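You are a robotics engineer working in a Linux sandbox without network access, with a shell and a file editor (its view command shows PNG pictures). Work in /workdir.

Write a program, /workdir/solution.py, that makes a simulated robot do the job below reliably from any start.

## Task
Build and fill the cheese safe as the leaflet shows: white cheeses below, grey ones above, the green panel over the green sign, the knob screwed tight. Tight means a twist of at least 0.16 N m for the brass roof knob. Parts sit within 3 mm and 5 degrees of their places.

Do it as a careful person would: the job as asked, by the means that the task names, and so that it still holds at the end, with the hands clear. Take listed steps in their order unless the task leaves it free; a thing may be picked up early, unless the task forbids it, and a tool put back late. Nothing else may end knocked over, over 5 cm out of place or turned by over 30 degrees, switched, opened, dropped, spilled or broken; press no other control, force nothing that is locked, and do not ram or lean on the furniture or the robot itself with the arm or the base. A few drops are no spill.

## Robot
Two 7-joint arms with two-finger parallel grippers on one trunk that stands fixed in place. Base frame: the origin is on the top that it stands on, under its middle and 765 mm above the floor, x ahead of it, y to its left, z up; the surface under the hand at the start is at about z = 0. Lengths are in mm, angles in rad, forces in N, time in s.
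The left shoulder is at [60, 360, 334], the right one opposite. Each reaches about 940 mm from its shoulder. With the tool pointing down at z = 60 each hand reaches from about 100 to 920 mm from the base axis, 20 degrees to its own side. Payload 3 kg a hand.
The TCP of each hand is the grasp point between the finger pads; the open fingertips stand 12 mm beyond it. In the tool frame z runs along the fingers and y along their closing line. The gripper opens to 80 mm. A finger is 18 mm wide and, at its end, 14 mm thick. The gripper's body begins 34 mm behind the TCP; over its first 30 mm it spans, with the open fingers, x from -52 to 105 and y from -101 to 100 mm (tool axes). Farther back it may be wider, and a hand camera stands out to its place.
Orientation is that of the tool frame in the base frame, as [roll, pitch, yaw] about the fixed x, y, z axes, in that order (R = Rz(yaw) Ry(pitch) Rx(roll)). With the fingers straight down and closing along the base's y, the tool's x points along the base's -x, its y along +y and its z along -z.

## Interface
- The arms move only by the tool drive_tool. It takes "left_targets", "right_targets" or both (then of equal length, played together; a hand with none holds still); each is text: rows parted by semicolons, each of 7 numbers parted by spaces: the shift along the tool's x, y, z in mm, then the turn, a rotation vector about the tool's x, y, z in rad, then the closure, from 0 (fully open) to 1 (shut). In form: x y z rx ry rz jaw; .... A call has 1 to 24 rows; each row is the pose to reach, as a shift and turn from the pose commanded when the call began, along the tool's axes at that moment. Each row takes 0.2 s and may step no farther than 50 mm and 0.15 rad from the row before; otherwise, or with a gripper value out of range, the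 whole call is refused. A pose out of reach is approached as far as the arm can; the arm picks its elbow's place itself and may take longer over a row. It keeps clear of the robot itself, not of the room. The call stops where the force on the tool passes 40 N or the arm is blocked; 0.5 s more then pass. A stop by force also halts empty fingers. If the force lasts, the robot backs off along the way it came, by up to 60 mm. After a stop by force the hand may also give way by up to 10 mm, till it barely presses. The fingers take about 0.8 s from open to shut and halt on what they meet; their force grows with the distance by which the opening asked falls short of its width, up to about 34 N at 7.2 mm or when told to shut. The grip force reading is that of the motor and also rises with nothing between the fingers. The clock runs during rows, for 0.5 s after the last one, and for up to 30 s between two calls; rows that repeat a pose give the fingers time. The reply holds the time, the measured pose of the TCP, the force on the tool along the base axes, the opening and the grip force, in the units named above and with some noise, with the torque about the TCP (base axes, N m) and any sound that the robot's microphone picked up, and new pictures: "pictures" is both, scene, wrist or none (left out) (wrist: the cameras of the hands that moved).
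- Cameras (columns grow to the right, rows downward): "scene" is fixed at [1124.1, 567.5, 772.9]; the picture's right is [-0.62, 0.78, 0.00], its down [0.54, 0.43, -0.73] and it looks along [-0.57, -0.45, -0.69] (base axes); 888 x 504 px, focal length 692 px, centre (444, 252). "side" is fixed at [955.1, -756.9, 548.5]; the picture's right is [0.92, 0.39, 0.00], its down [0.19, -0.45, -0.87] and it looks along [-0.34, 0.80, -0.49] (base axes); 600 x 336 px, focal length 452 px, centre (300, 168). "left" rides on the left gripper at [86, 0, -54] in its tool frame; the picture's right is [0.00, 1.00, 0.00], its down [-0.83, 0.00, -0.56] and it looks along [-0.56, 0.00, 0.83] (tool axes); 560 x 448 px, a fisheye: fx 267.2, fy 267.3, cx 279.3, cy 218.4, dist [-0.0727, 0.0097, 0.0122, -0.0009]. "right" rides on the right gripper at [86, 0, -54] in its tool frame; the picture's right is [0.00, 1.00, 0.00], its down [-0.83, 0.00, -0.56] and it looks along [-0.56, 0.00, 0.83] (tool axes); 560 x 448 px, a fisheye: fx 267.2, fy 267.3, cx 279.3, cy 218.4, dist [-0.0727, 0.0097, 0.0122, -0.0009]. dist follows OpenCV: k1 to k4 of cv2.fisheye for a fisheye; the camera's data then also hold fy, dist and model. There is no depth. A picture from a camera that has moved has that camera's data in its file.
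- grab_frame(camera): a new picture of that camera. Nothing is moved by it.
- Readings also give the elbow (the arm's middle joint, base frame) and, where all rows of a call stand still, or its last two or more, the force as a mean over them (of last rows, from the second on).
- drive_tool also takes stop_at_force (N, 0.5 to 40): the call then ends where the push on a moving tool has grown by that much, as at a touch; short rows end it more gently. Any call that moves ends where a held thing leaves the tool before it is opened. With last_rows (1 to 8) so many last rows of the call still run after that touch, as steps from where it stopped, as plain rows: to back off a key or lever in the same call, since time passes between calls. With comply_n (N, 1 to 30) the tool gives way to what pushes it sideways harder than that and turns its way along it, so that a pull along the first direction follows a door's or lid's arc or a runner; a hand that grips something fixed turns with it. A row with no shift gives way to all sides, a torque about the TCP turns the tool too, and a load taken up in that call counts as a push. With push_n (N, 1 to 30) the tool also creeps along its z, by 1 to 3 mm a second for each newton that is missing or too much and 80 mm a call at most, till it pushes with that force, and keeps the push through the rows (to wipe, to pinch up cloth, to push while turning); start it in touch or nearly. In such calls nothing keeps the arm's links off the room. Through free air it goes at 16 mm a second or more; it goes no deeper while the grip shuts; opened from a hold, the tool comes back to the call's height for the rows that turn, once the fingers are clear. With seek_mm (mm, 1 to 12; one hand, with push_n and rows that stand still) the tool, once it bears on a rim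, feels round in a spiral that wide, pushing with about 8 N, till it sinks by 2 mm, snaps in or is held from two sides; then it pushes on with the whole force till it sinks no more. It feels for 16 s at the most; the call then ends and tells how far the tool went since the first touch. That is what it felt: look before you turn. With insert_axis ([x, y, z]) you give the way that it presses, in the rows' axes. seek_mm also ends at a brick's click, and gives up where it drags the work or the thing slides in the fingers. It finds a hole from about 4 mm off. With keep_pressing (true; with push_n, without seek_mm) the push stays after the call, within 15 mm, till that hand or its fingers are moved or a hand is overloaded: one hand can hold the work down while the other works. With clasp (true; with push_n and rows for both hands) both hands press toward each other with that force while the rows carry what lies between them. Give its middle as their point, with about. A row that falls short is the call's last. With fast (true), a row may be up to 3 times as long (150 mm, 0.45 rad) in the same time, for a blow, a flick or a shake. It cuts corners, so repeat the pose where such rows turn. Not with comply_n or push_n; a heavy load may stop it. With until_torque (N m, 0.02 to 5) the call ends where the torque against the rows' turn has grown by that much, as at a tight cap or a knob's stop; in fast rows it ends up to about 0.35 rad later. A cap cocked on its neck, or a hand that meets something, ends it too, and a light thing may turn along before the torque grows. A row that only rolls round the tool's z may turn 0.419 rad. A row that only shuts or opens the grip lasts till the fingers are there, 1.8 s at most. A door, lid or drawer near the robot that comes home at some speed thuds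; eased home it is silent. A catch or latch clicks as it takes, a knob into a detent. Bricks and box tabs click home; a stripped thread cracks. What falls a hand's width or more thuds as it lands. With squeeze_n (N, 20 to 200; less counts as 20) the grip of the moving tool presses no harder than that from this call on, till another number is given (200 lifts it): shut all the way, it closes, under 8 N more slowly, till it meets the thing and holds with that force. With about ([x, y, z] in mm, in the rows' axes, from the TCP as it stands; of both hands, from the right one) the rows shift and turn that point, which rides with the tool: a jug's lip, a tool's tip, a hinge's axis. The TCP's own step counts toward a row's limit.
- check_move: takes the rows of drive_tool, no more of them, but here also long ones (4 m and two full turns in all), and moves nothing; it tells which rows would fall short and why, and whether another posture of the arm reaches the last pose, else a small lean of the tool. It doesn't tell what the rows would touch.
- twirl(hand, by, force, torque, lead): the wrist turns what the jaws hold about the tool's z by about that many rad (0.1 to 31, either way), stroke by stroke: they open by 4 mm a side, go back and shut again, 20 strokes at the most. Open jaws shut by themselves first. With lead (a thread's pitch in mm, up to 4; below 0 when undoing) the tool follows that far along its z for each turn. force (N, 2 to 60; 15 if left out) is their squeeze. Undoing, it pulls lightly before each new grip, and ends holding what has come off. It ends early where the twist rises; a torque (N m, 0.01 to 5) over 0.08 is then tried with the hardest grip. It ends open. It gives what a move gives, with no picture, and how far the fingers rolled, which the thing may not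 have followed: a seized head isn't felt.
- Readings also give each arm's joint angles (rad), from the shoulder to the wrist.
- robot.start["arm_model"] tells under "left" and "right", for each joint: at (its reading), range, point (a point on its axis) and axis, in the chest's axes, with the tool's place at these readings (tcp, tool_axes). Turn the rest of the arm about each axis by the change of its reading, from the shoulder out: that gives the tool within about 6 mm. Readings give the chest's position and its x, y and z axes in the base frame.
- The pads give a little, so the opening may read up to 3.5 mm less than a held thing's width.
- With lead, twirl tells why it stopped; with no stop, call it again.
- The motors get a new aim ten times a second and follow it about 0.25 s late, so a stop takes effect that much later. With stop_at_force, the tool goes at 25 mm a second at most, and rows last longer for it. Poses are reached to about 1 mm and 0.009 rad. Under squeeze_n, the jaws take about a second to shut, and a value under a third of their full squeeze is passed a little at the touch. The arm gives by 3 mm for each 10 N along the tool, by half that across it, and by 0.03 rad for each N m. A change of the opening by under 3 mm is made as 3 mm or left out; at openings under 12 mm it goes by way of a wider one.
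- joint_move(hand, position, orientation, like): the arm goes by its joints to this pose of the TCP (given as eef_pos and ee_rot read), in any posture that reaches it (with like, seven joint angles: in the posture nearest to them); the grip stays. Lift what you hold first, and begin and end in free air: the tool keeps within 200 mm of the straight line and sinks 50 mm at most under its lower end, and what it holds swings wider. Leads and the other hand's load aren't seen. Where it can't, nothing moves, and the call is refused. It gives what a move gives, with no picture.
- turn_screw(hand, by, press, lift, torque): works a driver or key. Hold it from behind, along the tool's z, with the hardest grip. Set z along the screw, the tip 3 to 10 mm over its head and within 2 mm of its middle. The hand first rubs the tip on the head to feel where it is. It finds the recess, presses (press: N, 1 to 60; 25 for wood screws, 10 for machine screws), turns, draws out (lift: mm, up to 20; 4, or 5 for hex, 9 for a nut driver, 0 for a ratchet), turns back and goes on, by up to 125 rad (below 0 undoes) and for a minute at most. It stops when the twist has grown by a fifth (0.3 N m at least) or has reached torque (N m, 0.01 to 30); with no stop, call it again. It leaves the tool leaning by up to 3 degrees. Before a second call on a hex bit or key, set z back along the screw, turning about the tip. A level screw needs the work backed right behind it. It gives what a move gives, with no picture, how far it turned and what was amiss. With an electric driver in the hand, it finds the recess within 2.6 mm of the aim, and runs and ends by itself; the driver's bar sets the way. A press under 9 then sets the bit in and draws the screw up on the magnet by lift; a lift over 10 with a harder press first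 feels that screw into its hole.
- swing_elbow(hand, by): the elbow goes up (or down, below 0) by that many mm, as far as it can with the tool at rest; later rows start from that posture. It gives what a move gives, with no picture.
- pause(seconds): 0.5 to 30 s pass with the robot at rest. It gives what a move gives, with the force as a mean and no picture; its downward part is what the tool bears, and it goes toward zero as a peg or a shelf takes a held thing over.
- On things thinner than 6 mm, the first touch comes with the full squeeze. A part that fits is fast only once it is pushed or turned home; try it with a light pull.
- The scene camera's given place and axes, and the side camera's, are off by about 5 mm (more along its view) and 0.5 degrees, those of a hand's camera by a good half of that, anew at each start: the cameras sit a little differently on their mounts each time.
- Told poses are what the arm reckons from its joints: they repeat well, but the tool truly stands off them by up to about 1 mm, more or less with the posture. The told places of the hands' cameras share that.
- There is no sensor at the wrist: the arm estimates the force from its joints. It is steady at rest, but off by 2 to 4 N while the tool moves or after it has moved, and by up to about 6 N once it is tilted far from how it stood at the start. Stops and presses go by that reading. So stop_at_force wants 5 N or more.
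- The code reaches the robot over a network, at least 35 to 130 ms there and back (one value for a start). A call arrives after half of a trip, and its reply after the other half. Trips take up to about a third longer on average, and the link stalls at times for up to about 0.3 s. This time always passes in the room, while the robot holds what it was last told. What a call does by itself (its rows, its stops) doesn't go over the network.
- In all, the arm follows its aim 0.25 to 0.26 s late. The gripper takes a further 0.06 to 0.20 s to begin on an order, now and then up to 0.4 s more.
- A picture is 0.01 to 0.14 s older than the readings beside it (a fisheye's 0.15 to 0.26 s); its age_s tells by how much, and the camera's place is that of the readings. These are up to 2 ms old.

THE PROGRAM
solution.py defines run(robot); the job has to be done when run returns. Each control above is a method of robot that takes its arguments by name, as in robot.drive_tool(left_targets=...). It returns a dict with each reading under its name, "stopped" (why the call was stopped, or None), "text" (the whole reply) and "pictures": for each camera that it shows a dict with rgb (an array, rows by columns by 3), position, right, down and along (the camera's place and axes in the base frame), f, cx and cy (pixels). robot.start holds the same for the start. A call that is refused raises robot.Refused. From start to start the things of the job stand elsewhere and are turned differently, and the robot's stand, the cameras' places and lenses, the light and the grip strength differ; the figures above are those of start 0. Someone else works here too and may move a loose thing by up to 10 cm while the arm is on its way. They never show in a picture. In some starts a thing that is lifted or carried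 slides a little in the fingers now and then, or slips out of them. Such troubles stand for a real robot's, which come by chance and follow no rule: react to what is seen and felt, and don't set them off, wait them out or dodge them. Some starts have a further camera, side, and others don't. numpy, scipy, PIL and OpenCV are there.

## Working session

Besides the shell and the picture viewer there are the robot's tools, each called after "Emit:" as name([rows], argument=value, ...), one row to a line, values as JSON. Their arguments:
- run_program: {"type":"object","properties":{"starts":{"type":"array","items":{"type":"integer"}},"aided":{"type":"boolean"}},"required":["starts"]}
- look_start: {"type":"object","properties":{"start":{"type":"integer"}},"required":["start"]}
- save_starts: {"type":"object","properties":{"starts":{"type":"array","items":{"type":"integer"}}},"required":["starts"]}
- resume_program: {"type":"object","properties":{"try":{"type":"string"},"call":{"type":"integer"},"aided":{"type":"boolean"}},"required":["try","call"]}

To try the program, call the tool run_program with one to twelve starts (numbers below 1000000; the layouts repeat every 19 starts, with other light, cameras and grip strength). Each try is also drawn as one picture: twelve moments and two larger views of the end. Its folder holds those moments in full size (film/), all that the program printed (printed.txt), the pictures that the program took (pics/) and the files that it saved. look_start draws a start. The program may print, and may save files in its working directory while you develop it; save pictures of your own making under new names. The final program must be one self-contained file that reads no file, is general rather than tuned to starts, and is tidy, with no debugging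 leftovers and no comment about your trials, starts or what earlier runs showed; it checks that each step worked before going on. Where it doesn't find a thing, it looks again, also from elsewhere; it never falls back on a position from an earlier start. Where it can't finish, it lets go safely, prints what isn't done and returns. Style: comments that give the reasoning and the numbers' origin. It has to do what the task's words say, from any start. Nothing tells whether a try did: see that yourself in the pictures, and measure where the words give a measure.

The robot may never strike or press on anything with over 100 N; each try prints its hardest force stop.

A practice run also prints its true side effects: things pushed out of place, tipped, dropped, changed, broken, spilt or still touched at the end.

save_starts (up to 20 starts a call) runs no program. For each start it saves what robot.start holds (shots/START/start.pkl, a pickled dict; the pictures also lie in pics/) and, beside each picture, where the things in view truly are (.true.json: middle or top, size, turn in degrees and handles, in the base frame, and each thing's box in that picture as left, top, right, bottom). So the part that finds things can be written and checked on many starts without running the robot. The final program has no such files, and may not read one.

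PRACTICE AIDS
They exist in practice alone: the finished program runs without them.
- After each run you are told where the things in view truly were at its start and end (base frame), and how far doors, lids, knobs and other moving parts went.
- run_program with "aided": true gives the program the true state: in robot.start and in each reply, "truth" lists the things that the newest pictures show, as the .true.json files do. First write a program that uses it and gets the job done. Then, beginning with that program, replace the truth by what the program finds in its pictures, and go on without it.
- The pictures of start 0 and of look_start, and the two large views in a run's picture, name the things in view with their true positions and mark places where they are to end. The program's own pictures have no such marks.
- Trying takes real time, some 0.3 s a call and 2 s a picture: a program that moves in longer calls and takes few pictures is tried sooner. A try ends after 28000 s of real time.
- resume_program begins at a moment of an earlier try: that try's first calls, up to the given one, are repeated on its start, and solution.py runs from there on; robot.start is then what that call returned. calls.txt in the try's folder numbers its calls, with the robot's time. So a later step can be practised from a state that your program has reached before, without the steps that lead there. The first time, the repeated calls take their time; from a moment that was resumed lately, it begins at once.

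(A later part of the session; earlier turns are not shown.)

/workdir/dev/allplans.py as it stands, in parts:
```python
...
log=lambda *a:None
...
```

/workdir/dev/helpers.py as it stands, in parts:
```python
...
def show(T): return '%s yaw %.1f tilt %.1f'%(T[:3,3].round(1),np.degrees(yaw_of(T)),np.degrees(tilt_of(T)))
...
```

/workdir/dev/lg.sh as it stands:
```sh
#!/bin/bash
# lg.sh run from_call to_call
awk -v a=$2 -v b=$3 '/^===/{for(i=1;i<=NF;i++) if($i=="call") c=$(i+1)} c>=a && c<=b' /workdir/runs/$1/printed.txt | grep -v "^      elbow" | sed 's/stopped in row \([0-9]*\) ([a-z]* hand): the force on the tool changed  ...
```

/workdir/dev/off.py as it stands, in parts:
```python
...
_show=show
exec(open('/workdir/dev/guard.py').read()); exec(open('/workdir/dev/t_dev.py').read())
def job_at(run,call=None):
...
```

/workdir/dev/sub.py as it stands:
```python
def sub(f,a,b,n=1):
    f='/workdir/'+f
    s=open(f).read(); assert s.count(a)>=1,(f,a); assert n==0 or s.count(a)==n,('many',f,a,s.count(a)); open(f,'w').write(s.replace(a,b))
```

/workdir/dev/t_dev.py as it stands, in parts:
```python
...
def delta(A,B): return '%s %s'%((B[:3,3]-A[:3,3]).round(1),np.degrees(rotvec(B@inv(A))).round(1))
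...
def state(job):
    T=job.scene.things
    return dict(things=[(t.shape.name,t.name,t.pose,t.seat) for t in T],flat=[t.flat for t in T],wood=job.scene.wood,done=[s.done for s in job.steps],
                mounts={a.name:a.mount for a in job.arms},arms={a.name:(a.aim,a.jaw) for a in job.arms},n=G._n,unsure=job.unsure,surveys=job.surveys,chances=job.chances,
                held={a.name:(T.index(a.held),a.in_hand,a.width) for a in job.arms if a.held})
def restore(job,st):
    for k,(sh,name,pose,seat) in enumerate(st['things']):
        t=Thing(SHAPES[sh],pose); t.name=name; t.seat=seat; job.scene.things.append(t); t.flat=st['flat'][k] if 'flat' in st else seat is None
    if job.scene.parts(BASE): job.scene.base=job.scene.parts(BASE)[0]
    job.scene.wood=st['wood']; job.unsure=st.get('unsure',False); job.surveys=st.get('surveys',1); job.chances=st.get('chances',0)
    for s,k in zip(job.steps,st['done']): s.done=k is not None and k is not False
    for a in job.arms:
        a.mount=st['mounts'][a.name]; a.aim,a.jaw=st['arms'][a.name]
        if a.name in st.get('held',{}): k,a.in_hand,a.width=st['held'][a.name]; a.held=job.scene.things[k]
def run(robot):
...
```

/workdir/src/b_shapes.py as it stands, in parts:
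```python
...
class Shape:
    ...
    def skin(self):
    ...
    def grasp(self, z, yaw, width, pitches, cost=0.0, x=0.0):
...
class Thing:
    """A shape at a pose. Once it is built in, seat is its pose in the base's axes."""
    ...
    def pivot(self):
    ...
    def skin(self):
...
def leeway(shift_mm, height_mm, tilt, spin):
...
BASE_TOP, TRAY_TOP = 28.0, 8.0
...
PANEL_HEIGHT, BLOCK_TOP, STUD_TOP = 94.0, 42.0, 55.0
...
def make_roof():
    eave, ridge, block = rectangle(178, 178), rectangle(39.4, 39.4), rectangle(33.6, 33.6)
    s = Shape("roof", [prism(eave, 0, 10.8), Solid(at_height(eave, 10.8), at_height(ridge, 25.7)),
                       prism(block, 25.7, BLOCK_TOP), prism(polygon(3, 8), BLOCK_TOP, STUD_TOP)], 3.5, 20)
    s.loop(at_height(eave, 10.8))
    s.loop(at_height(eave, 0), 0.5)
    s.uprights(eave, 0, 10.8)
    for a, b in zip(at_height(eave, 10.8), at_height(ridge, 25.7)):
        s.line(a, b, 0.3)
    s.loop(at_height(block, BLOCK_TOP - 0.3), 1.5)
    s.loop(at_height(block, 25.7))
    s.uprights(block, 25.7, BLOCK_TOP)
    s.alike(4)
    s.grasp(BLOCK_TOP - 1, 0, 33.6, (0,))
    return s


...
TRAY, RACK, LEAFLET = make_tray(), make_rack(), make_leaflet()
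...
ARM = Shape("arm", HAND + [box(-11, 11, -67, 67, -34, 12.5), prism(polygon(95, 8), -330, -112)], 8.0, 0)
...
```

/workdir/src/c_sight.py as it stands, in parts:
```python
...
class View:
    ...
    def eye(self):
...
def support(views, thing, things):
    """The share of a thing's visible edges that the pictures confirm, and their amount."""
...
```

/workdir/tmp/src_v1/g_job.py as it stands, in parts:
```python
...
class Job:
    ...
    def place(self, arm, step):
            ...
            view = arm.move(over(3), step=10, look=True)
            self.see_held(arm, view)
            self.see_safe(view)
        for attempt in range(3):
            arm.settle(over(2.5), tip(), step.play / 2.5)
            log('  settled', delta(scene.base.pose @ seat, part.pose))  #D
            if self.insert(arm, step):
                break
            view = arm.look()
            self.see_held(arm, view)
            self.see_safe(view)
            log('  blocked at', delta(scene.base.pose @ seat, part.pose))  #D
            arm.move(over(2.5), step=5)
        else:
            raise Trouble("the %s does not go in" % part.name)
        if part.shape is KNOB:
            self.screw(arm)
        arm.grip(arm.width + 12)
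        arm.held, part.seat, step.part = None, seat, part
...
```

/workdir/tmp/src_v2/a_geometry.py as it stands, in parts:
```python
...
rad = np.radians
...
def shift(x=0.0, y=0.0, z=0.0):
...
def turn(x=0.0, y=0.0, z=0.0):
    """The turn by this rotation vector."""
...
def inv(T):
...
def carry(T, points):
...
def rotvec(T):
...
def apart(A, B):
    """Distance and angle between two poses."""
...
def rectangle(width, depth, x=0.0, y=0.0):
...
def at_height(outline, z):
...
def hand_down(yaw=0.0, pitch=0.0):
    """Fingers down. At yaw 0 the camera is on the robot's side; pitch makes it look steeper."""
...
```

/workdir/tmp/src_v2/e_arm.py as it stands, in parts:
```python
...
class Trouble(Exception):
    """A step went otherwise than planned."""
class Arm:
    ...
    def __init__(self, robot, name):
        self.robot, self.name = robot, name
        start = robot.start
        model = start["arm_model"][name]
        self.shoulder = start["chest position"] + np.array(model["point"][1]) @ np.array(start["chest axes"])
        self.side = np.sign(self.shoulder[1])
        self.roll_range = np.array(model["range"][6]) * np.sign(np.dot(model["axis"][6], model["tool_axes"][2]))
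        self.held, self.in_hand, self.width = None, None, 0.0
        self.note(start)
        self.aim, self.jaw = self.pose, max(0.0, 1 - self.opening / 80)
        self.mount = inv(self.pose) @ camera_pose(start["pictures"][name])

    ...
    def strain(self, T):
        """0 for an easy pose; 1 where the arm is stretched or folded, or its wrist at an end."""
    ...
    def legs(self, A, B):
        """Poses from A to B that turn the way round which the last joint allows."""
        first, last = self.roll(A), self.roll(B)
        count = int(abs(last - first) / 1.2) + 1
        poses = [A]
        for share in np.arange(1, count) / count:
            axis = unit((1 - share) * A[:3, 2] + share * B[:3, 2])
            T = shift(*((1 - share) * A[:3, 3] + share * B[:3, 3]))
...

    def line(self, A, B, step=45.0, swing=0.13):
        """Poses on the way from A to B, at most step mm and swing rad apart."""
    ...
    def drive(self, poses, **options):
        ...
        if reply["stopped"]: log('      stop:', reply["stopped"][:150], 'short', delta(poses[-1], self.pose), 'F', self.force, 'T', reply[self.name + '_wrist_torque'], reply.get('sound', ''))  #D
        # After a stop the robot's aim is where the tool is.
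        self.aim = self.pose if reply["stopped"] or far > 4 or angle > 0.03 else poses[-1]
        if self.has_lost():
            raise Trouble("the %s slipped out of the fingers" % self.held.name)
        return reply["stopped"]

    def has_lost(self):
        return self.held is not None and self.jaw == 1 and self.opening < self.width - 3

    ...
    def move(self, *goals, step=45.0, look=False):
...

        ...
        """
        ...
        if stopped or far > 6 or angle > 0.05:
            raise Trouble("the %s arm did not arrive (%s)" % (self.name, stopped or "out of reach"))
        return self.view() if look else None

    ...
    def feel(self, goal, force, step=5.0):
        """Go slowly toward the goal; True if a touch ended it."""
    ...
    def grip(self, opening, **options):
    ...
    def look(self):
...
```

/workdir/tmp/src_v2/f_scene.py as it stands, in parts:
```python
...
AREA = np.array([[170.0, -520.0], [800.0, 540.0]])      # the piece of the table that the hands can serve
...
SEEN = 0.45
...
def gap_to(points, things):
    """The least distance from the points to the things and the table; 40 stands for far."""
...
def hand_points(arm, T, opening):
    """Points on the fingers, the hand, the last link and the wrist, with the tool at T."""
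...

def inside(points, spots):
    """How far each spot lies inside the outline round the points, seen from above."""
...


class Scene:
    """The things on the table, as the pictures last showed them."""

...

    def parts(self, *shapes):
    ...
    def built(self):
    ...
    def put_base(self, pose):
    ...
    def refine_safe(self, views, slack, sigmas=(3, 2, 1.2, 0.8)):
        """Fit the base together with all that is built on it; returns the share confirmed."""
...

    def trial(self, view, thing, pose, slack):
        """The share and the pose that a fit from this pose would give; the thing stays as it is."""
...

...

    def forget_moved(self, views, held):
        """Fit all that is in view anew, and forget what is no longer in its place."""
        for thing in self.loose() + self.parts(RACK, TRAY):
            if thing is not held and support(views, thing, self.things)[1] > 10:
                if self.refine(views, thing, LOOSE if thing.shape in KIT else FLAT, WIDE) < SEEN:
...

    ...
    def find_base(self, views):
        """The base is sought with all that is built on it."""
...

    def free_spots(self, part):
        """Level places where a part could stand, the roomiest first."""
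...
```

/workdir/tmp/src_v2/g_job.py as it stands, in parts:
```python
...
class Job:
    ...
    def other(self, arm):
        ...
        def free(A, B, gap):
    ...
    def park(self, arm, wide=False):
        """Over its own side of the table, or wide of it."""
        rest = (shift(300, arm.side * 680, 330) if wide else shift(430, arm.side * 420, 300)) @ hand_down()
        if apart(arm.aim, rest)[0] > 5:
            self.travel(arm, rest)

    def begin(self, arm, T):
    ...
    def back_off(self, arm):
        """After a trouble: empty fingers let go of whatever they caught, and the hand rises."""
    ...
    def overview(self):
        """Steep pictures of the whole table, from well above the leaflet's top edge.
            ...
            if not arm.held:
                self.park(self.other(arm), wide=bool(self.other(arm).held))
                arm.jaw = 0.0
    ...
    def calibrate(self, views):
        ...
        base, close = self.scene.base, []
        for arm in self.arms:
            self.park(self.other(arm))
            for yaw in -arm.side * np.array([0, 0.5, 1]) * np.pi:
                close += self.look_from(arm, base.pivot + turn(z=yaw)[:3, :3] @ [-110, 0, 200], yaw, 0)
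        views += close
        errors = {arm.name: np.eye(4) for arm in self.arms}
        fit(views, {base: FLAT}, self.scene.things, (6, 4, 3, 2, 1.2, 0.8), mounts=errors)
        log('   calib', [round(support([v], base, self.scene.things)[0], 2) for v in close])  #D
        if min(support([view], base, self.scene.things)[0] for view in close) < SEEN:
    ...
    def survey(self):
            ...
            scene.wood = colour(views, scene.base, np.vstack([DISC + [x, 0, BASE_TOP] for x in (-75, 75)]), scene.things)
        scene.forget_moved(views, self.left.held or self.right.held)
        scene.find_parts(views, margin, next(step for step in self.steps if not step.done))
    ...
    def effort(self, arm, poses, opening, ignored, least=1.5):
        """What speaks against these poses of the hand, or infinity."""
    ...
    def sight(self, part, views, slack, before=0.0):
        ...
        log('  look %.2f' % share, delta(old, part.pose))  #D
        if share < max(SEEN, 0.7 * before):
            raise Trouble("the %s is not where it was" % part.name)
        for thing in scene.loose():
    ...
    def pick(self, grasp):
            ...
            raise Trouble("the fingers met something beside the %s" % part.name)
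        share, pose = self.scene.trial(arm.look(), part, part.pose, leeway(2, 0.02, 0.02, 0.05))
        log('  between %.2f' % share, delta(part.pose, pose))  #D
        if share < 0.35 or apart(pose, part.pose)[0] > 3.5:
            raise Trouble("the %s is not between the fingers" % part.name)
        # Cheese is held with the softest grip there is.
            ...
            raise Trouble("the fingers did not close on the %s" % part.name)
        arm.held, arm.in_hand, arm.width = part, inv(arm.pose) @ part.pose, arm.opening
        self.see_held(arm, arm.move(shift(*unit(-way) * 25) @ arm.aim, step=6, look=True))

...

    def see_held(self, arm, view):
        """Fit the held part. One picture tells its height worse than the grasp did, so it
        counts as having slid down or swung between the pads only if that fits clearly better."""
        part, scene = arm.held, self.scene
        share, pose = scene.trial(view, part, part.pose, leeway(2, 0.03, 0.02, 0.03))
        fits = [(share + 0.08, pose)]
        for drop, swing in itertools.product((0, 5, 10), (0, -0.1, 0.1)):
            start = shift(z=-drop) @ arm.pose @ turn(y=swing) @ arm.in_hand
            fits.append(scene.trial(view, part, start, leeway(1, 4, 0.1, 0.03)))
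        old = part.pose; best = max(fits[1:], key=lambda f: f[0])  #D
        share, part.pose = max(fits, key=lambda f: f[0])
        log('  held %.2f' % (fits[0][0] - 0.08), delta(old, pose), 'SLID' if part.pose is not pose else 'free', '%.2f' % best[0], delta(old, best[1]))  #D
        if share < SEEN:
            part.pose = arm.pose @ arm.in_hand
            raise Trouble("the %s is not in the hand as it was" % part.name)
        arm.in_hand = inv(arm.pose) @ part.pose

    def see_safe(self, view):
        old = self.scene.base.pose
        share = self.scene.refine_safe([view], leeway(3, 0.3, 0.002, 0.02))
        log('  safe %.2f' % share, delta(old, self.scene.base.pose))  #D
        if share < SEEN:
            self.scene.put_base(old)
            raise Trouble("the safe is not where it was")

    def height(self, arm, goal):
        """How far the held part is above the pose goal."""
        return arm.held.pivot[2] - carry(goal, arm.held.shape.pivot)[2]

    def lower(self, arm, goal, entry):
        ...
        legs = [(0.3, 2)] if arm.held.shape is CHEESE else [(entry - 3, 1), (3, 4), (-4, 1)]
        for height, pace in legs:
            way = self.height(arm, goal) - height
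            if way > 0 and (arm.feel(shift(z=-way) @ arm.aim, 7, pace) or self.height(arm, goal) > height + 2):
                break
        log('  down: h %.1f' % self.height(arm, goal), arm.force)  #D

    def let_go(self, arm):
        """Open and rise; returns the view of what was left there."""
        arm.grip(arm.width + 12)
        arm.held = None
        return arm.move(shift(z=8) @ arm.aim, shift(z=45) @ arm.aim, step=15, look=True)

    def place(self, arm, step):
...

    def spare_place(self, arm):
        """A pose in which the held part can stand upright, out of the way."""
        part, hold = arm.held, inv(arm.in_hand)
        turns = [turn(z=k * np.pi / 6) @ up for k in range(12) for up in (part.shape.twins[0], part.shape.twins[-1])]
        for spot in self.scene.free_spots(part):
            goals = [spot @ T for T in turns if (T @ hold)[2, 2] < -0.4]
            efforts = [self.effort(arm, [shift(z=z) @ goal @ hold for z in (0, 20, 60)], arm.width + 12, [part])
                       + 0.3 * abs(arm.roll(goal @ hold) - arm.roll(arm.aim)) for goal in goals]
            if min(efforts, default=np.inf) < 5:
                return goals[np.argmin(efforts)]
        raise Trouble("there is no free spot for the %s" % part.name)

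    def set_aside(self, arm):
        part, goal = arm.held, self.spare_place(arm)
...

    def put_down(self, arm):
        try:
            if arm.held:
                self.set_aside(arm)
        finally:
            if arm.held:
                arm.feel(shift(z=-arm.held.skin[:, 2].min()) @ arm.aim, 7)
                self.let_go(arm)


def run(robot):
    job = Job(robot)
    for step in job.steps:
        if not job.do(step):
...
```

```bash
cd /workdir && cat > tmp/ed.py <<'EOF'
exec(open('dev/sub.py').read())
sub('src/e_arm.py','''        count = int(abs(last - first) / 1.2) + 1
''','''        far, angle = apart(A, B)
        count = 1 if far < 100 and angle < 0.3 else int(max(abs(last - first), angle) / 1.2) + 1
''')
sub('src/e_arm.py','''        # After a stop the robot's aim is where the tool is.
        self.aim = self.pose if reply["stopped"] or far > 4 or angle > 0.03 else poses[-1]
        if self.has_lost():
            raise Trouble("the %s slipped out of the fingers" % self.held.name)
        return reply["stopped"]
''','''        # After a stop, or at the end of its reach, the robot's aim is where the tool is.
        short = "out of reach" in reply["text"]
        self.aim = self.pose if reply["stopped"] or short else poses[-1]
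        if self.has_lost():
            raise Trouble("the %s slipped out of the fingers" % self.held.name)
        if short and (far > 3 or angle > 0.03):
            raise Trouble("the %s arm is at the end of its reach" % self.name)
        return reply["stopped"]
''')
sub('src/e_arm.py','''(self.name, stopped or "out of reach"))''','''(self.name, stopped or "something holds it back"))''')
EOF
python tmp/ed.py
(bash dev/lg.sh 021_start21 395 425 210;  bash dev/lg.sh 021_start33 322 412 210) | grep "plan\|stop:\|again\|found\|gone\|===\|tried"
cat > tmp/v1.py <<'EOF'
exec(open('/workdir/dev/off.py').read())
for run,n in (('021_start21',404),('021_start33',332),('021_start33',407)):
    job,D=job_at(run,n); arm=[a for a in job.arms if a.held][0]; print(run,n,arm.name,show(arm.aim@inv(hand_down())),'| other',show(job.other(arm).aim@inv(hand_down())))
    arm.opening=arm.width
    def travel(a,goal,look=False):
        start=a.aim
        def who(T):
            pts=hand_points(a,T,a.opening); hp=carry(T@a.in_hand,a.held.shape.skin) if a.held else pts[:1]
            L=[(round(float(gap_to(p,[t])),1),k,t.name) for t in job.scene.things+[Thing(ARM,job.other(a).pose)] if t is not a.held for k,p in(('hand',pts),('part',hp))]
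            return min(L)
        print(' travel',a.name,show(goal@inv(hand_down())),who(start),who(goal))
        for h in (100,200,260,320,400):
            A,B=(shift(z=max(0,h-T[2,3]))@T for T in(start,goal))
            print('   ',h,min(who(T) for T in a.line(A,B,15,.1)),'up',min(who(T) for T in a.line(start,A,15,.1)),'down',min(who(T) for T in a.line(B,goal,15,.1)),'%.2f %.2f'%(a.strain(A),a.strain(B)))
        if a is arm: raise Trouble()
    job.travel=travel
    try: job.place(arm,next(s for s in job.steps if not s.done))
    except Trouble: pass
EOF
python tmp/v1.py
```

```text
=== take_stock call 404 t 866 real 1001
=== advance roof call 417 t 898 real 1041
 stop: touch r6 short [0.5 -0.3 3.4] [-0.1 0.1 0.2] F [-1. -0.1 -1.9] T [0.17, -0.04, -0.07] 
roof: the safe is not where it was; looking again.
=== advance plain panel call 322 t 683 real 818
plan plain panel for seat right [347. 364.2 8.] yaw 88.6 tilt 0.0 hand .5] yaw 88.6 tilt 15.0 open 22 cost 6.2
plain panel: there is no free way for the left hand; looking again.
=== take_stock call 332 t 706 real 838
=== advance plain panel call 342 t 731 real 871
 stop: touch r7 short [-0.2 -0.2 4.1] [-0.1 0. -0.] F [0.8 1.7 1.7] T [-0.25, 0.16, 0.3] 
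=== advance green panel call 356 t 767 real 920
plan green panel for seat left [508. 359.7 8.] yaw 88.7 tilt 0.0 hand .5] yaw -91.3 tilt 0.0 open 22 cost 0.5
=== advance roof call 380 t 821 real 982
roof: no roof can be reached; looking again.
=== take_stock call 380 t 821 real 982
=== advance roof call 396 t 852 real 1008
plan roof for seat left [308.3 -388. 9.] yaw 4.8 tilt 2.8 hand .9] yaw -85.2 tilt 2.8 open 49.6 cost 12.1
roof: there is no free way for the right hand; looking again.
=== take_stock call 407 t 878 real 1028
021_start21 404 left [ 435.4 -277.7   72.9] yaw -96.1 tilt 0.0 | other [ 300. -680.  330.] yaw 0.0 tilt 0.0
 travel right [ 430. -420.  300.] yaw 0.0 tilt 0.0 (40.0, 'hand', 'arm') (-48.9, 'hand', 'arm')
    100 (-48.9, 'hand', 'arm') up (40.0, 'hand', 'arm') down (-48.9, 'hand', 'arm') 0.00 0.00
    200 (-48.9, 'hand', 'arm') up (40.0, 'hand', 'arm') down (-48.9, 'hand', 'arm') 0.00 0.00
    260 (-48.9, 'hand', 'arm') up (40.0, 'hand', 'arm') down (-48.9, 'hand', 'arm') 0.00 0.00
    320 (-48.6, 'hand', 'arm') up (40.0, 'hand', 'arm') down (-48.9, 'hand', 'arm') 0.00 0.00
    400 (-6.0, 'hand', 'arm') up (40.0, 'hand', 'arm') down (-48.9, 'hand', 'arm') 0.00 0.00
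 travel left [520.9  31.4 183.4] yaw -84.4 tilt 0.3 (13.9, 'part', 'leaflet') (19.2, 'part', 'post')
    100 (-4.3, 'part', 'post') up (20.4, 'part', 'leaflet') down (19.2, 'part', 'post') 0.19 0.00
    200 (35.8, 'part', 'post') up (20.7, 'part', 'leaflet') down (19.2, 'part', 'post') 0.24 0.00
    260 (40.0, 'hand', 'arm') up (20.7, 'part', 'leaflet') down (19.2, 'part', 'post') 0.37 0.00
    320 (40.0, 'hand', 'arm') up (20.7, 'part', 'leaflet') down (19.2, 'part', 'post') 0.59 0.00
    400 (40.0, 'hand', 'arm') up (20.7, 'part', 'leaflet') down (19.2, 'part', 'post') 0.98 0.00
021_start33 332 right [346.9 363.6 120.5] yaw 88.7 tilt 15.0 | other [300. 680. 330.] yaw 0.0 tilt 0.0
 travel left [430. 420. 300.] yaw 0.0 tilt 0.0 (40.0, 'hand', 'arm') (-32.0, 'hand', 'arm')
    100 (-33.3, 'hand', 'arm') up (40.0, 'hand', 'arm') down (-32.0, 'hand', 'arm') 0.00 0.00
    200 (-33.3, 'hand', 'arm') up (40.0, 'hand', 'arm') down (-32.0, 'hand', 'arm') 0.00 0.00
    260 (-33.3, 'hand', 'arm') up (40.0, 'hand', 'arm') down (-32.0, 'hand', 'arm') 0.00 0.00
    320 (-31.5, 'hand', 'arm') up (40.0, 'hand', 'arm') down (-32.0, 'hand', 'arm') 0.00 0.00
    400 (-13.0, 'hand', 'arm') up (40.0, 'hand', 'arm') down (-32.0, 'hand', 'arm') 0.00 0.00
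 travel right [ 516.9 -111.4  230.3] yaw -167.2 tilt 15.0 (8.2, 'part', 'rack') (19.0, 'part', 'post')
    100 (-2.7, 'part', 'plain panel') up (8.2, 'part', 'rack') down (19.0, 'part', 'post') 0.06 0.00
    200 (6.7, 'part', 'post') up (21.4, 'part', 'rack') down (19.0, 'part', 'post') 0.07 0.00
    260 (40.0, 'hand', 'arm') up (22.1, 'part', 'rack') down (19.0, 'part', 'post') 0.17 0.00
    320 (40.0, 'hand', 'arm') up (22.4, 'part', 'rack') down (19.0, 'part', 'post') 0.35 0.00
    400 (40.0, 'hand', 'arm') up (22.9, 'part', 'rack') down (19.0, 'part', 'post') 0.71 0.00
021_start33 407 left [ 306.2 -390.    73.1] yaw -84.7 tilt 2.9 | other [ 300. -680.  330.] yaw 0.0 tilt 0.0
 travel right [ 430. -420.  300.] yaw 0.0 tilt 0.0 (40.0, 'hand', 'arm') (-59.8, 'hand', 'arm')
    100 (-59.8, 'hand', 'arm') up (40.0, 'hand', 'arm') down (-59.8, 'hand', 'arm') 0.00 0.00
    200 (-59.8, 'hand', 'arm') up (40.0, 'hand', 'arm') down (-59.8, 'hand', 'arm') 0.00 0.00
    260 (-59.8, 'hand', 'arm') up (40.0, 'hand', 'arm') down (-59.8, 'hand', 'arm') 0.00 0.00
    320 (-40.7, 'hand', 'arm') up (40.0, 'hand', 'arm') down (-59.8, 'hand', 'arm') 0.00 0.00
    400 (2.0, 'hand', 'arm') up (40.0, 'hand', 'arm') down (-59.8, 'hand', 'arm') 0.00 0.00
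 travel left [509.3 -76.7 183.5] yaw -77.3 tilt 0.4 (20.0, 'part', 'tray') (19.0, 'part', 'post')
    100 (-5.3, 'part', 'post') up (32.6, 'part', 'tray') down (19.0, 'part', 'post') 0.96 0.00
    200 (34.8, 'part', 'post') up (33.2, 'part', 'tray') down (19.0, 'part', 'post') 1.01 0.00
    260 (40.0, 'hand', 'arm') up (33.5, 'part', 'tray') down (19.0, 'part', 'post') 1.14 0.00
    320 (40.0, 'hand', 'arm') up (33.7, 'part', 'tray') down (19.0, 'part', 'post') 1.34 0.00
    400 (40.0, 'hand', 'arm') up (34.0, 'part', 'tray') down (19.0, 'part', 'post') 1.71 0.00
```

```bash
cd /workdir && for r in 018_start20 018_start24 018_start30 021_start20 021_start21 021_start28 021_start31 021_start32 021_start33; do echo "--- $r"; awk '/^=== take_stock call 0 /{s=0;next} /^=== advance/{s=1} s' runs/$r/printed.txt | grep "gone\|found\|not where\|TROUBLE" | cut -c1-110 | head -14; done; bash dev/lg.sh 021_start33 0 0 150 | grep found;  bash dev/lg.sh 021_start33 109 151 150 | grep -v "held\|safe"
```

```text
--- 018_start20
--- 018_start24
--- 018_start30
--- 021_start20
--- 021_start21
   found cheese [603.9 246.1   8. ] yaw -0.0 tilt 0.0 1.13
roof: the safe is not where it was; looking again.
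done 16/16 real 1394 ['the grey cheese slipped out of the fingers@122', 'the green panel slipped out of the fi
--- 021_start28
   found cheese [612.9 101.5   0. ] yaw -0.0 tilt 0.0 1.46
   found cheese [551.5 246.5   8. ] yaw -0.0 tilt 0.0 1.18
   found cheese [612.1 223.1   8. ] yaw -0.0 tilt 0.0 1.17
plain panel: the plain panel is not where it was; looking again.
done 12/16 real 1514 ['the white cheese slipped out of the fingers@64', 'the grey cheese slipped out of the fi
--- 021_start31
   gone: plain panel [525.4 412.7   8. ] yaw 90.6 tilt 2.4
   found panel [363.2 120.8   4.6] yaw 89.4 tilt 2.8 1.19
   gone: post [687.2 309.5   9.7] yaw -20.1 tilt 3.8
   gone: green panel [614.4 405.4   9.9] yaw 94.8 tilt 2.8
   found panel [ 566.9 -394.5    3.2] yaw 178.9 tilt 8.8 0.97
   gone: green panel [ 558.6 -392.1    5. ] yaw 179.2 tilt 28.4
--- 021_start32
roof: the safe is not where it was; looking again.
done 16/16 real 1227 ['the safe is not where it was@348']
--- 021_start33
grey cheese: the grey cheese is not where it was; looking again.
grey cheese: a plain panel nearby is not where it was; looking again.
roof: the safe is not where it was; looking again.
done 16/16 real 1424 ['the grey cheese is not where it was@114', 'a plain panel nearby is not where it was@151
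 found rack [466.3 296.5 0.] yaw -1.2 tilt 0.0 0.97
 found roof [309. -387.4 7.6] yaw 5.3 tilt 3.0 1.24
 found shelf [553.2 -387.1 8.] yaw 88.9 tilt 0.0 1.21
 found dish [574.4 -247.7 8.] yaw 88.6 tilt 0.0 1.23
 found knob [493.6 -223.8 8.] yaw 10.2 tilt 0.0 1.28
 found cheese [614.5 193.4 8.] yaw -0.0 tilt 0.0 1.44
 found cheese [436.4 191.5 8.] yaw 0.0 tilt 0.0 1.42
 found cheese [629.7 391.4 8.] yaw 0.1 tilt 0.0 1.12
 found cheese [326.4 162.9 3.6] yaw -0.1 tilt 8.6 1.08
 found tray [452.6 -313. 0.] yaw 178.6 tilt 0.0 1.22
=== advance grey cheese call 110 t 235 real 274
plan grey cheese for seat left [629.7 391.4 8.] yaw 0.1 tilt 0.0 hand 9.5] yaw 0.1 tilt 15.0 open 56 cost 4.8
 look 0.80 [-0.5 0.6 -0.] [0. 0. 0.]
 look 0.00 [-0.2 0. -0.] [0. 0. 0.]
grey cheese: the grey cheese is not where it was; looking again.
=== take_stock call 114 t 246 real 285
=== advance grey cheese call 130 t 277 real 318
plan grey cheese for seat left [327.2 162.7 6.5] yaw 0.2 tilt 19.2 hand] yaw -133.2 tilt 11.9 open 56 cost 4.2
 look 0.70 [-0.3 -0.7 -0.3] [1.7 0. 0.1]
 look 0.76 [0.1 0.5 0.9] [3.2 0.3 0.2]
 between 0.72 [-0.5 -0.2 -0.1] [-0.2 0.7 0.3]
 grip 38.4 17.8 [0.1 -1.7 4.1]
 settled [0.1 -0.5 6.6] [-0.1 -0.1 -0.1]
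 down: h 0.4 [-2.4 -0.5 4.2]
 check 0.77 free 0.80 [0.6 -1.1 -0.6] [-0.6 -1.2 0.]
=== advance grey cheese call 149 t 322 real 363
plan grey cheese for seat left [630. 392. 8.] yaw 0.0 tilt 0.0 hand] yaw -165.0 tilt 30.0 open 56 cost 6.1
 look 0.78 [-1.1 -0.6 -0.] [-0. -0. 0.]
grey cheese: a plain panel nearby is not where it was; looking again.
=== take_stock call 151 t 329 real 370
```

```bash
cd /workdir && cat > tmp/ed.py <<'EOF'
exec(open('dev/sub.py').read())
G='src/g_job.py'; F='src/f_scene.py'; E='src/e_arm.py'; B='src/b_shapes.py'
sub(B,'''    s.grasp(BLOCK_TOP - 1, 0, 33.6, (0,))
''','''    s.grasp(BLOCK_TOP - 1, 0, 33.6, (0,))
    s.grasp(BLOCK_TOP + 0.5, 0, 33.6, (-15, 15, -25, 25))
''')
sub(E,'''    def has_lost(self):
''','''    def take(self, part, hold):
        """The pads have centred the part between them and squared it to their faces."""
        off = inv(part.pose @ hold) @ self.pose
        self.held, self.width, self.taken_at = part, self.opening, self.pose
        self.carry_at(self.pose @ inv(hold @ shift(off[0, 3], 0, off[2, 3]) @ turn(y=rotvec(off)[1])))

    def carry_at(self, pose):
        self.held.pose, self.in_hand = pose, inv(self.pose) @ pose
        self.held.hinge = inv(self.in_hand)

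    def release(self):
        self.grip(self.width + 12)
        self.held.hinge, self.held = shift(*self.held.shape.pivot), None

    def has_lost(self):
''')
sub(E,'''self.held, self.in_hand, self.width = None, None, 0.0''','''self.held, self.in_hand, self.width, self.taken_at = None, None, 0.0, None''')
sub(G,'''        arm.held, arm.in_hand, arm.width = part, inv(arm.pose) @ part.pose, arm.opening
''','''        arm.take(part, grasp.hold)
''')
sub(G,'''        arm.grip(arm.width + 12)
        arm.held = None
        return arm.move''','''        arm.release()
        return arm.move''')
s=open('/workdir/'+G).read()
a=s.index('    def see_held('); b=s.index('    def height(')
s=s[:a]+'''    def see_held(self, arm, view):
        """Fit the held part. One picture tells its height and its swing between the pads worse
        than the grasp did: a slide counts only if it is over 1.3 mm or 1.2 degrees and fits better."""
        part, scene, was = arm.held, self.scene, arm.held.pose
        fits = [scene.trial(view, part, was, np.array([0.7, 1, 0.05, 0.004, 0.002, 0.004]))]
        for drop in (0, 5, 10, 15):
            share, pose = scene.trial(view, part, shift(z=-drop) @ was, np.array([1, 1, 2, 0.004, 0.006, 0.004]))
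            if (was - pose)[2] @ np.r_[part.shape.pivot, 1] > 1.3:
                fits.append((share - 0.03, pose))
        for swing in (-0.15, -0.06, 0.06, 0.15):
            share, pose = scene.trial(view, part, arm.pose @ turn(y=swing) @ arm.in_hand, np.array([2, 1, 3, 0.01, 0.05, 0.01]))
            if apart(was, pose)[1] > rad(1.2):
                fits.append((share - 0.1, pose))
        share, pose = max(fits, key=lambda f: f[0])
        log('  held %.2f' % fits[0][0], delta(inv(arm.pose) @ was @ part.hinge, inv(arm.pose) @ pose @ part.hinge), 'SLID %.2f' % share if pose is not fits[0][1] else '')  #D
        if share < 0.4:
            raise Trouble("the %s is not in the hand as it was" % part.name)
        arm.carry_at(pose)

    def see_safe(self, view):
        scene, old = self.scene, self.scene.base.pose
        if scene.shows(view, scene.base, *scene.built()):
            share = scene.refine_safe([view], leeway(3, 0.3, 0.002, 0.02))
            log('  safe %.2f' % share, delta(old, scene.base.pose))  #D
            if share < SEEN:
                scene.put_base(old)
                raise Trouble("the safe is not where it was")

'''+s[b:]
a=s.index('    def spare_place('); b=s.index('    def set_aside(')
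s=s[:a]+'''    def spare_place(self, arm):
        """A pose in which the held part can stand upright, out of the way."""
        part, hold = arm.held, inv(arm.in_hand)
        rest = min(part.shape.twins, key=lambda T: ((T @ hold)[2, 2].round(2), apart(T, np.eye(4))[1]))
        for goal in self.scene.free_places(part, rest):
            poses = [shift(z=z) @ goal @ hold for z in (0, 20, 60)]
            if self.effort(arm, poses, arm.width + 12, [part]) < 3:
                return goal
        raise Trouble("there is no free spot for the %s" % part.name)

'''+s[b:]
a=s.index('    def put_down('); b=s.index('def run(')
s=s[:a]+'''    def put_down(self, arm):
        """On a free spot, or else back where it was taken: there is surely something under it."""
        try:
            if arm.held:
                self.set_aside(arm)
        finally:
            if arm.held:
                self.travel(arm, shift(z=45) @ arm.taken_at)
                arm.feel(shift(z=-5) @ arm.taken_at, 7, step=2)
                self.let_go(arm)


'''+s[b:]
open('/workdir/'+G,'w').write(s)
sub(G,'''        """Over its own side of the table, or wide of it."""
        rest = (shift(300, arm.side * 680, 330) if wide else shift(430, arm.side * 420, 300)) @ hand_down()
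        if apart(arm.aim, rest)[0] > 5:
            self.travel(arm, rest)
''','''        """Over its own side of the table, or wide of it; from there it need not come back."""
        far, near = (shift(x, arm.side * y, z) @ hand_down() for x, y, z in ((300, 680, 330), (440, 390, 290)))
        rests = [far] if wide else [near, far]
        if min(apart(arm.aim, rest)[0] for rest in rests) > 5:
            self.travel(arm, rests[0])
''')
sub(G,'''self.park(self.other(arm), wide=bool(self.other(arm).held))''','''self.park(self.other(arm))''')
sub(G,'''        for arm in self.arms:
            self.back_off(arm)
        for _ in range(3):
''','''        for arm in self.arms:
            self.back_off(arm)
        if self.left.held or self.right.held:
            # The free hand sees only its own side well; the rest waits till both are free.
            self.scene.find_base(self.overview())
            return
        for _ in range(3):
''')
sub(G,'''scene.forget_moved(views, self.left.held or self.right.held)''','''scene.forget_moved(views)''')
sub(F,'''    def forget_moved(self, views, held):''','''    def forget_moved(self, views):''')
sub(F,'''if thing is not held and support(views''','''if support(views''')
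sub(F,'''    def trial(self, view, thing, pose, slack):''','''    def shows(self, view, *things):
        """Whether enough of these things is in view to tell anything."""
        return sum(support([view], thing, self.things)[1] for thing in things) > 10

    def trial(self, view, thing, pose, slack):''')
sub(G,'''        if share < max(SEEN, 0.7 * before):
''','''        if share < max(SEEN, 0.7 * before) and scene.shows(view, part):
''')
sub(G,'''        share, pose = self.scene.trial(arm.look(), part, part.pose, leeway(2, 0.02, 0.02, 0.05))
''','''        view = arm.look()
        share, pose = self.scene.trial(view, part, part.pose, leeway(2, 0.02, 0.02, 0.05))
''')
sub(G,'''        if share < 0.35 or apart(pose, part.pose)[0] > 3.5:
''','''        if self.scene.shows(view, part) and (share < 0.35 or apart(pose, part.pose)[0] > 3.5):
''')
s=open('/workdir/'+F).read()
a=s.index('    def free_spots(')
s=s[:a]+'''    def free_places(self, part, rest):
        """Level places where a part could lie in the pose rest, the roomiest first."""
        def cells(points):
            return np.round((points[..., :2] - AREA[0] + 150) / 4).astype(np.int32)

        def draw(outlines, grow=0.0):
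            """The distance in mm from these outlines, on a map of 4 mm cells."""
            chart = np.ones(cells(AREA[1] + 150)[::-1], np.uint8)
            for points in outlines:
                cv2.fillConvexPoly(chart, cv2.convexHull(cells(points)), 0)
            return 4 * cv2.distanceTransform(chart, cv2.DIST_L2, 3).T

        trays = self.parts(RACK, TRAY)
        others = [t for t in self.things if t is not part and t not in trays]
        holders = [carry(t.pose, solid.corners) for t in trays for solid in t.shape.solids[1:]]
        room = draw([t.skin for t in others] + holders)
        # Low things are taken with the hand's body beside them, which needs much more room.
        low_room = draw([t.skin for t in others if t.skin[:, 2].max() < 90])
        mat = draw([carry(t.pose, at_height(rectangle(305, 245), 0)) for t in trays]) == 0
        # Between the robot's foot and the things that stand on it, the table is sure to be there.
        table = draw([np.vstack([t.skin for t in trays + [self.base]] + [np.zeros(3)])]) == 0
        table &= draw([t.skin for t in trays]) > 8
        spots = np.mgrid[AREA[0, 0]:AREA[1, 0]:16, AREA[0, 1]:AREA[1, 1]:16].reshape(2, -1).T
        away = np.linalg.norm(spots - part.pivot[:2], axis=1)
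        places = []
        for yaw in np.arange(12) * np.pi / 6:
            outline = np.unique(carry(turn(z=yaw) @ rest, part.shape.skin)[:, :2].round(-1), axis=0)
            under = tuple(cells(spots[:, None] + outline).T)
            worth = np.minimum(room[under].min(0), 35) + 0.4 * np.minimum(low_room[under].min(0), 120) - 0.02 * away
            for floor, level in ((0, table), (TRAY_TOP, mat)):
                usable = np.nonzero(level[under].all(0) & (room[under].min(0) > 16))[0]
                places += [(worth[k], shift(*spots[k], floor) @ turn(z=yaw) @ rest) for k in usable]
        return [pose for _, pose in sorted(places, key=lambda place: -place[0])]

'''
s=s.replace('def draw(outlines, grow=0.0)','def draw(outlines)')
a=s.index('def inside(points'); b=s.index('class Scene')
s=s[:a]+s[b:]
open('/workdir/'+F,'w').write(s)
sub('dev/t_dev.py',"k,a.in_hand,a.width=st['held'][a.name]; a.held=job.scene.things[k]","k,a.in_hand,a.width=st['held'][a.name]; a.held=job.scene.things[k]; a.held.hinge=inv(a.in_hand); a.taken_at=st.get('taken',{}).get(a.name)")
sub('dev/t_dev.py',"held={a.name:","taken={a.name:a.taken_at for a in job.arms},held={a.name:")
EOF
python tmp/ed.py; grep -n "inside(" src/*.py
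cat > tmp/v1.py <<'EOF'
exec(open('/workdir/dev/off.py').read())
for run,n in (('021_start31',132),('021_start20',375),('021_start28',546),('021_start33',332),('021_start33',407)):
    job,D=job_at(run,n); arm=[a for a in job.arms if a.held][0]; t=time.time()
    try: print(run,arm.held.name,show(job.spare_place(arm)),'%.1f s'%(time.time()-t),show(job.scene.base.pose))
    except Trouble as e: print(e,time.time()-t)
EOF
python tmp/v1.py; python dev/allplans.py 12 2 9 13 17 2>&1 | cut -c1-150 | tail -40
```

```text
021_start31 plain panel [602. 248.   8.] yaw 0.0 tilt 0.0 0.1 s [505.7  34.3   0.1] yaw 75.3 tilt 0.0
021_start20 plain panel [490. 232.   8.] yaw 0.0 tilt 0.0 0.1 s [491.5   4.5   0. ] yaw 85.5 tilt 0.0
021_start28 plain panel [426. 248.   8.] yaw 0.0 tilt 0.0 0.1 s [517.  -12.1   0. ] yaw 87.3 tilt 0.0
021_start33 plain panel [282. 344.   0.] yaw 90.0 tilt 0.0 0.1 s [501.7 -42.8   0.4] yaw 102.6 tilt 0.3
there is no free spot for the roof 0.3974628448486328
12 21s ROOM for grey cheese: left plain panel p0 [447. 413.] -> [602. 248.   8.] (7s) | grey ch:l p45 g2.2 s0.0 e2
2 18s ROOM for grey cheese: left post p0 [445. 310.] -> [698. 232.   8.] (3s)
9 12s ROOM for knob: right knob p45 [ 530. -166.] -> [ 538. -264.    8.] (0s)
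13 21s ROOM for grey cheese: left post p0 [685. 304.] -> [426. 248.   8.] (3s)
17 22s ROOM for white cheese: left post p0 [605. 306.] -> [714. 168.   0.] (8s)
```

```bash
cd /workdir && cat > tmp/ed.py <<'EOF'
exec(open('dev/sub.py').read())
G='src/g_job.py'; F='src/f_scene.py'; E='src/e_arm.py'; B='src/b_shapes.py'
sub(E,'''self.held, self.width, self.taken_at = part, self.opening, self.pose''','''self.held, self.width, self.origin = part, self.opening, part.pose''')
sub(E,'self.taken_at = None','self.origin = None')
sub('dev/t_dev.py','taken_at','origin',0)
sub(G,'''        """A pose in which the held part can stand upright, out of the way."""''','''        """A pose in which the held part can stand upright, out of the way; else the one it had."""''')
sub(G,'''        raise Trouble("there is no free spot for the %s" % part.name)
''','''        return arm.origin
''')
sub(G,'''                self.travel(arm, shift(z=45) @ arm.taken_at)
                arm.feel(shift(z=-5) @ arm.taken_at, 7, step=2)
''','''                self.travel(arm, shift(z=30) @ arm.origin @ inv(arm.in_hand))
                arm.feel(shift(z=-35) @ arm.aim, 7, step=2)
''')
sub(G,'''        for height, pace in legs:
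            way = self.height(arm, goal) - height
            if way > 0 and (arm.feel(shift(z=-way) @ arm.aim, 7, pace) or self.height(arm, goal) > height + 2):
                break
''','''        for height, pace in legs:
            way = self.height(arm, goal) - height
            if way > 0 and (arm.feel(shift(z=-way) @ arm.aim, 7, pace) or self.height(arm, goal) > height + 2):
                break
            if height > 50:
                # A panel that has one corner on a post swings in the fingers with next to no force.
                before = arm.in_hand
                self.see_held(arm, arm.look())
                if apart(before, arm.in_hand)[1] > rad(1.2):
                    break
''')
EOF
python tmp/ed.py; echo '{"steps":99}' > tmp/cfg.json; python dev/build.py guard.py t_dev.py; python -m pyflakes solution.py 2>&1 | head
```

```text
1837 lines
python3.13: No module named pyflakes
```

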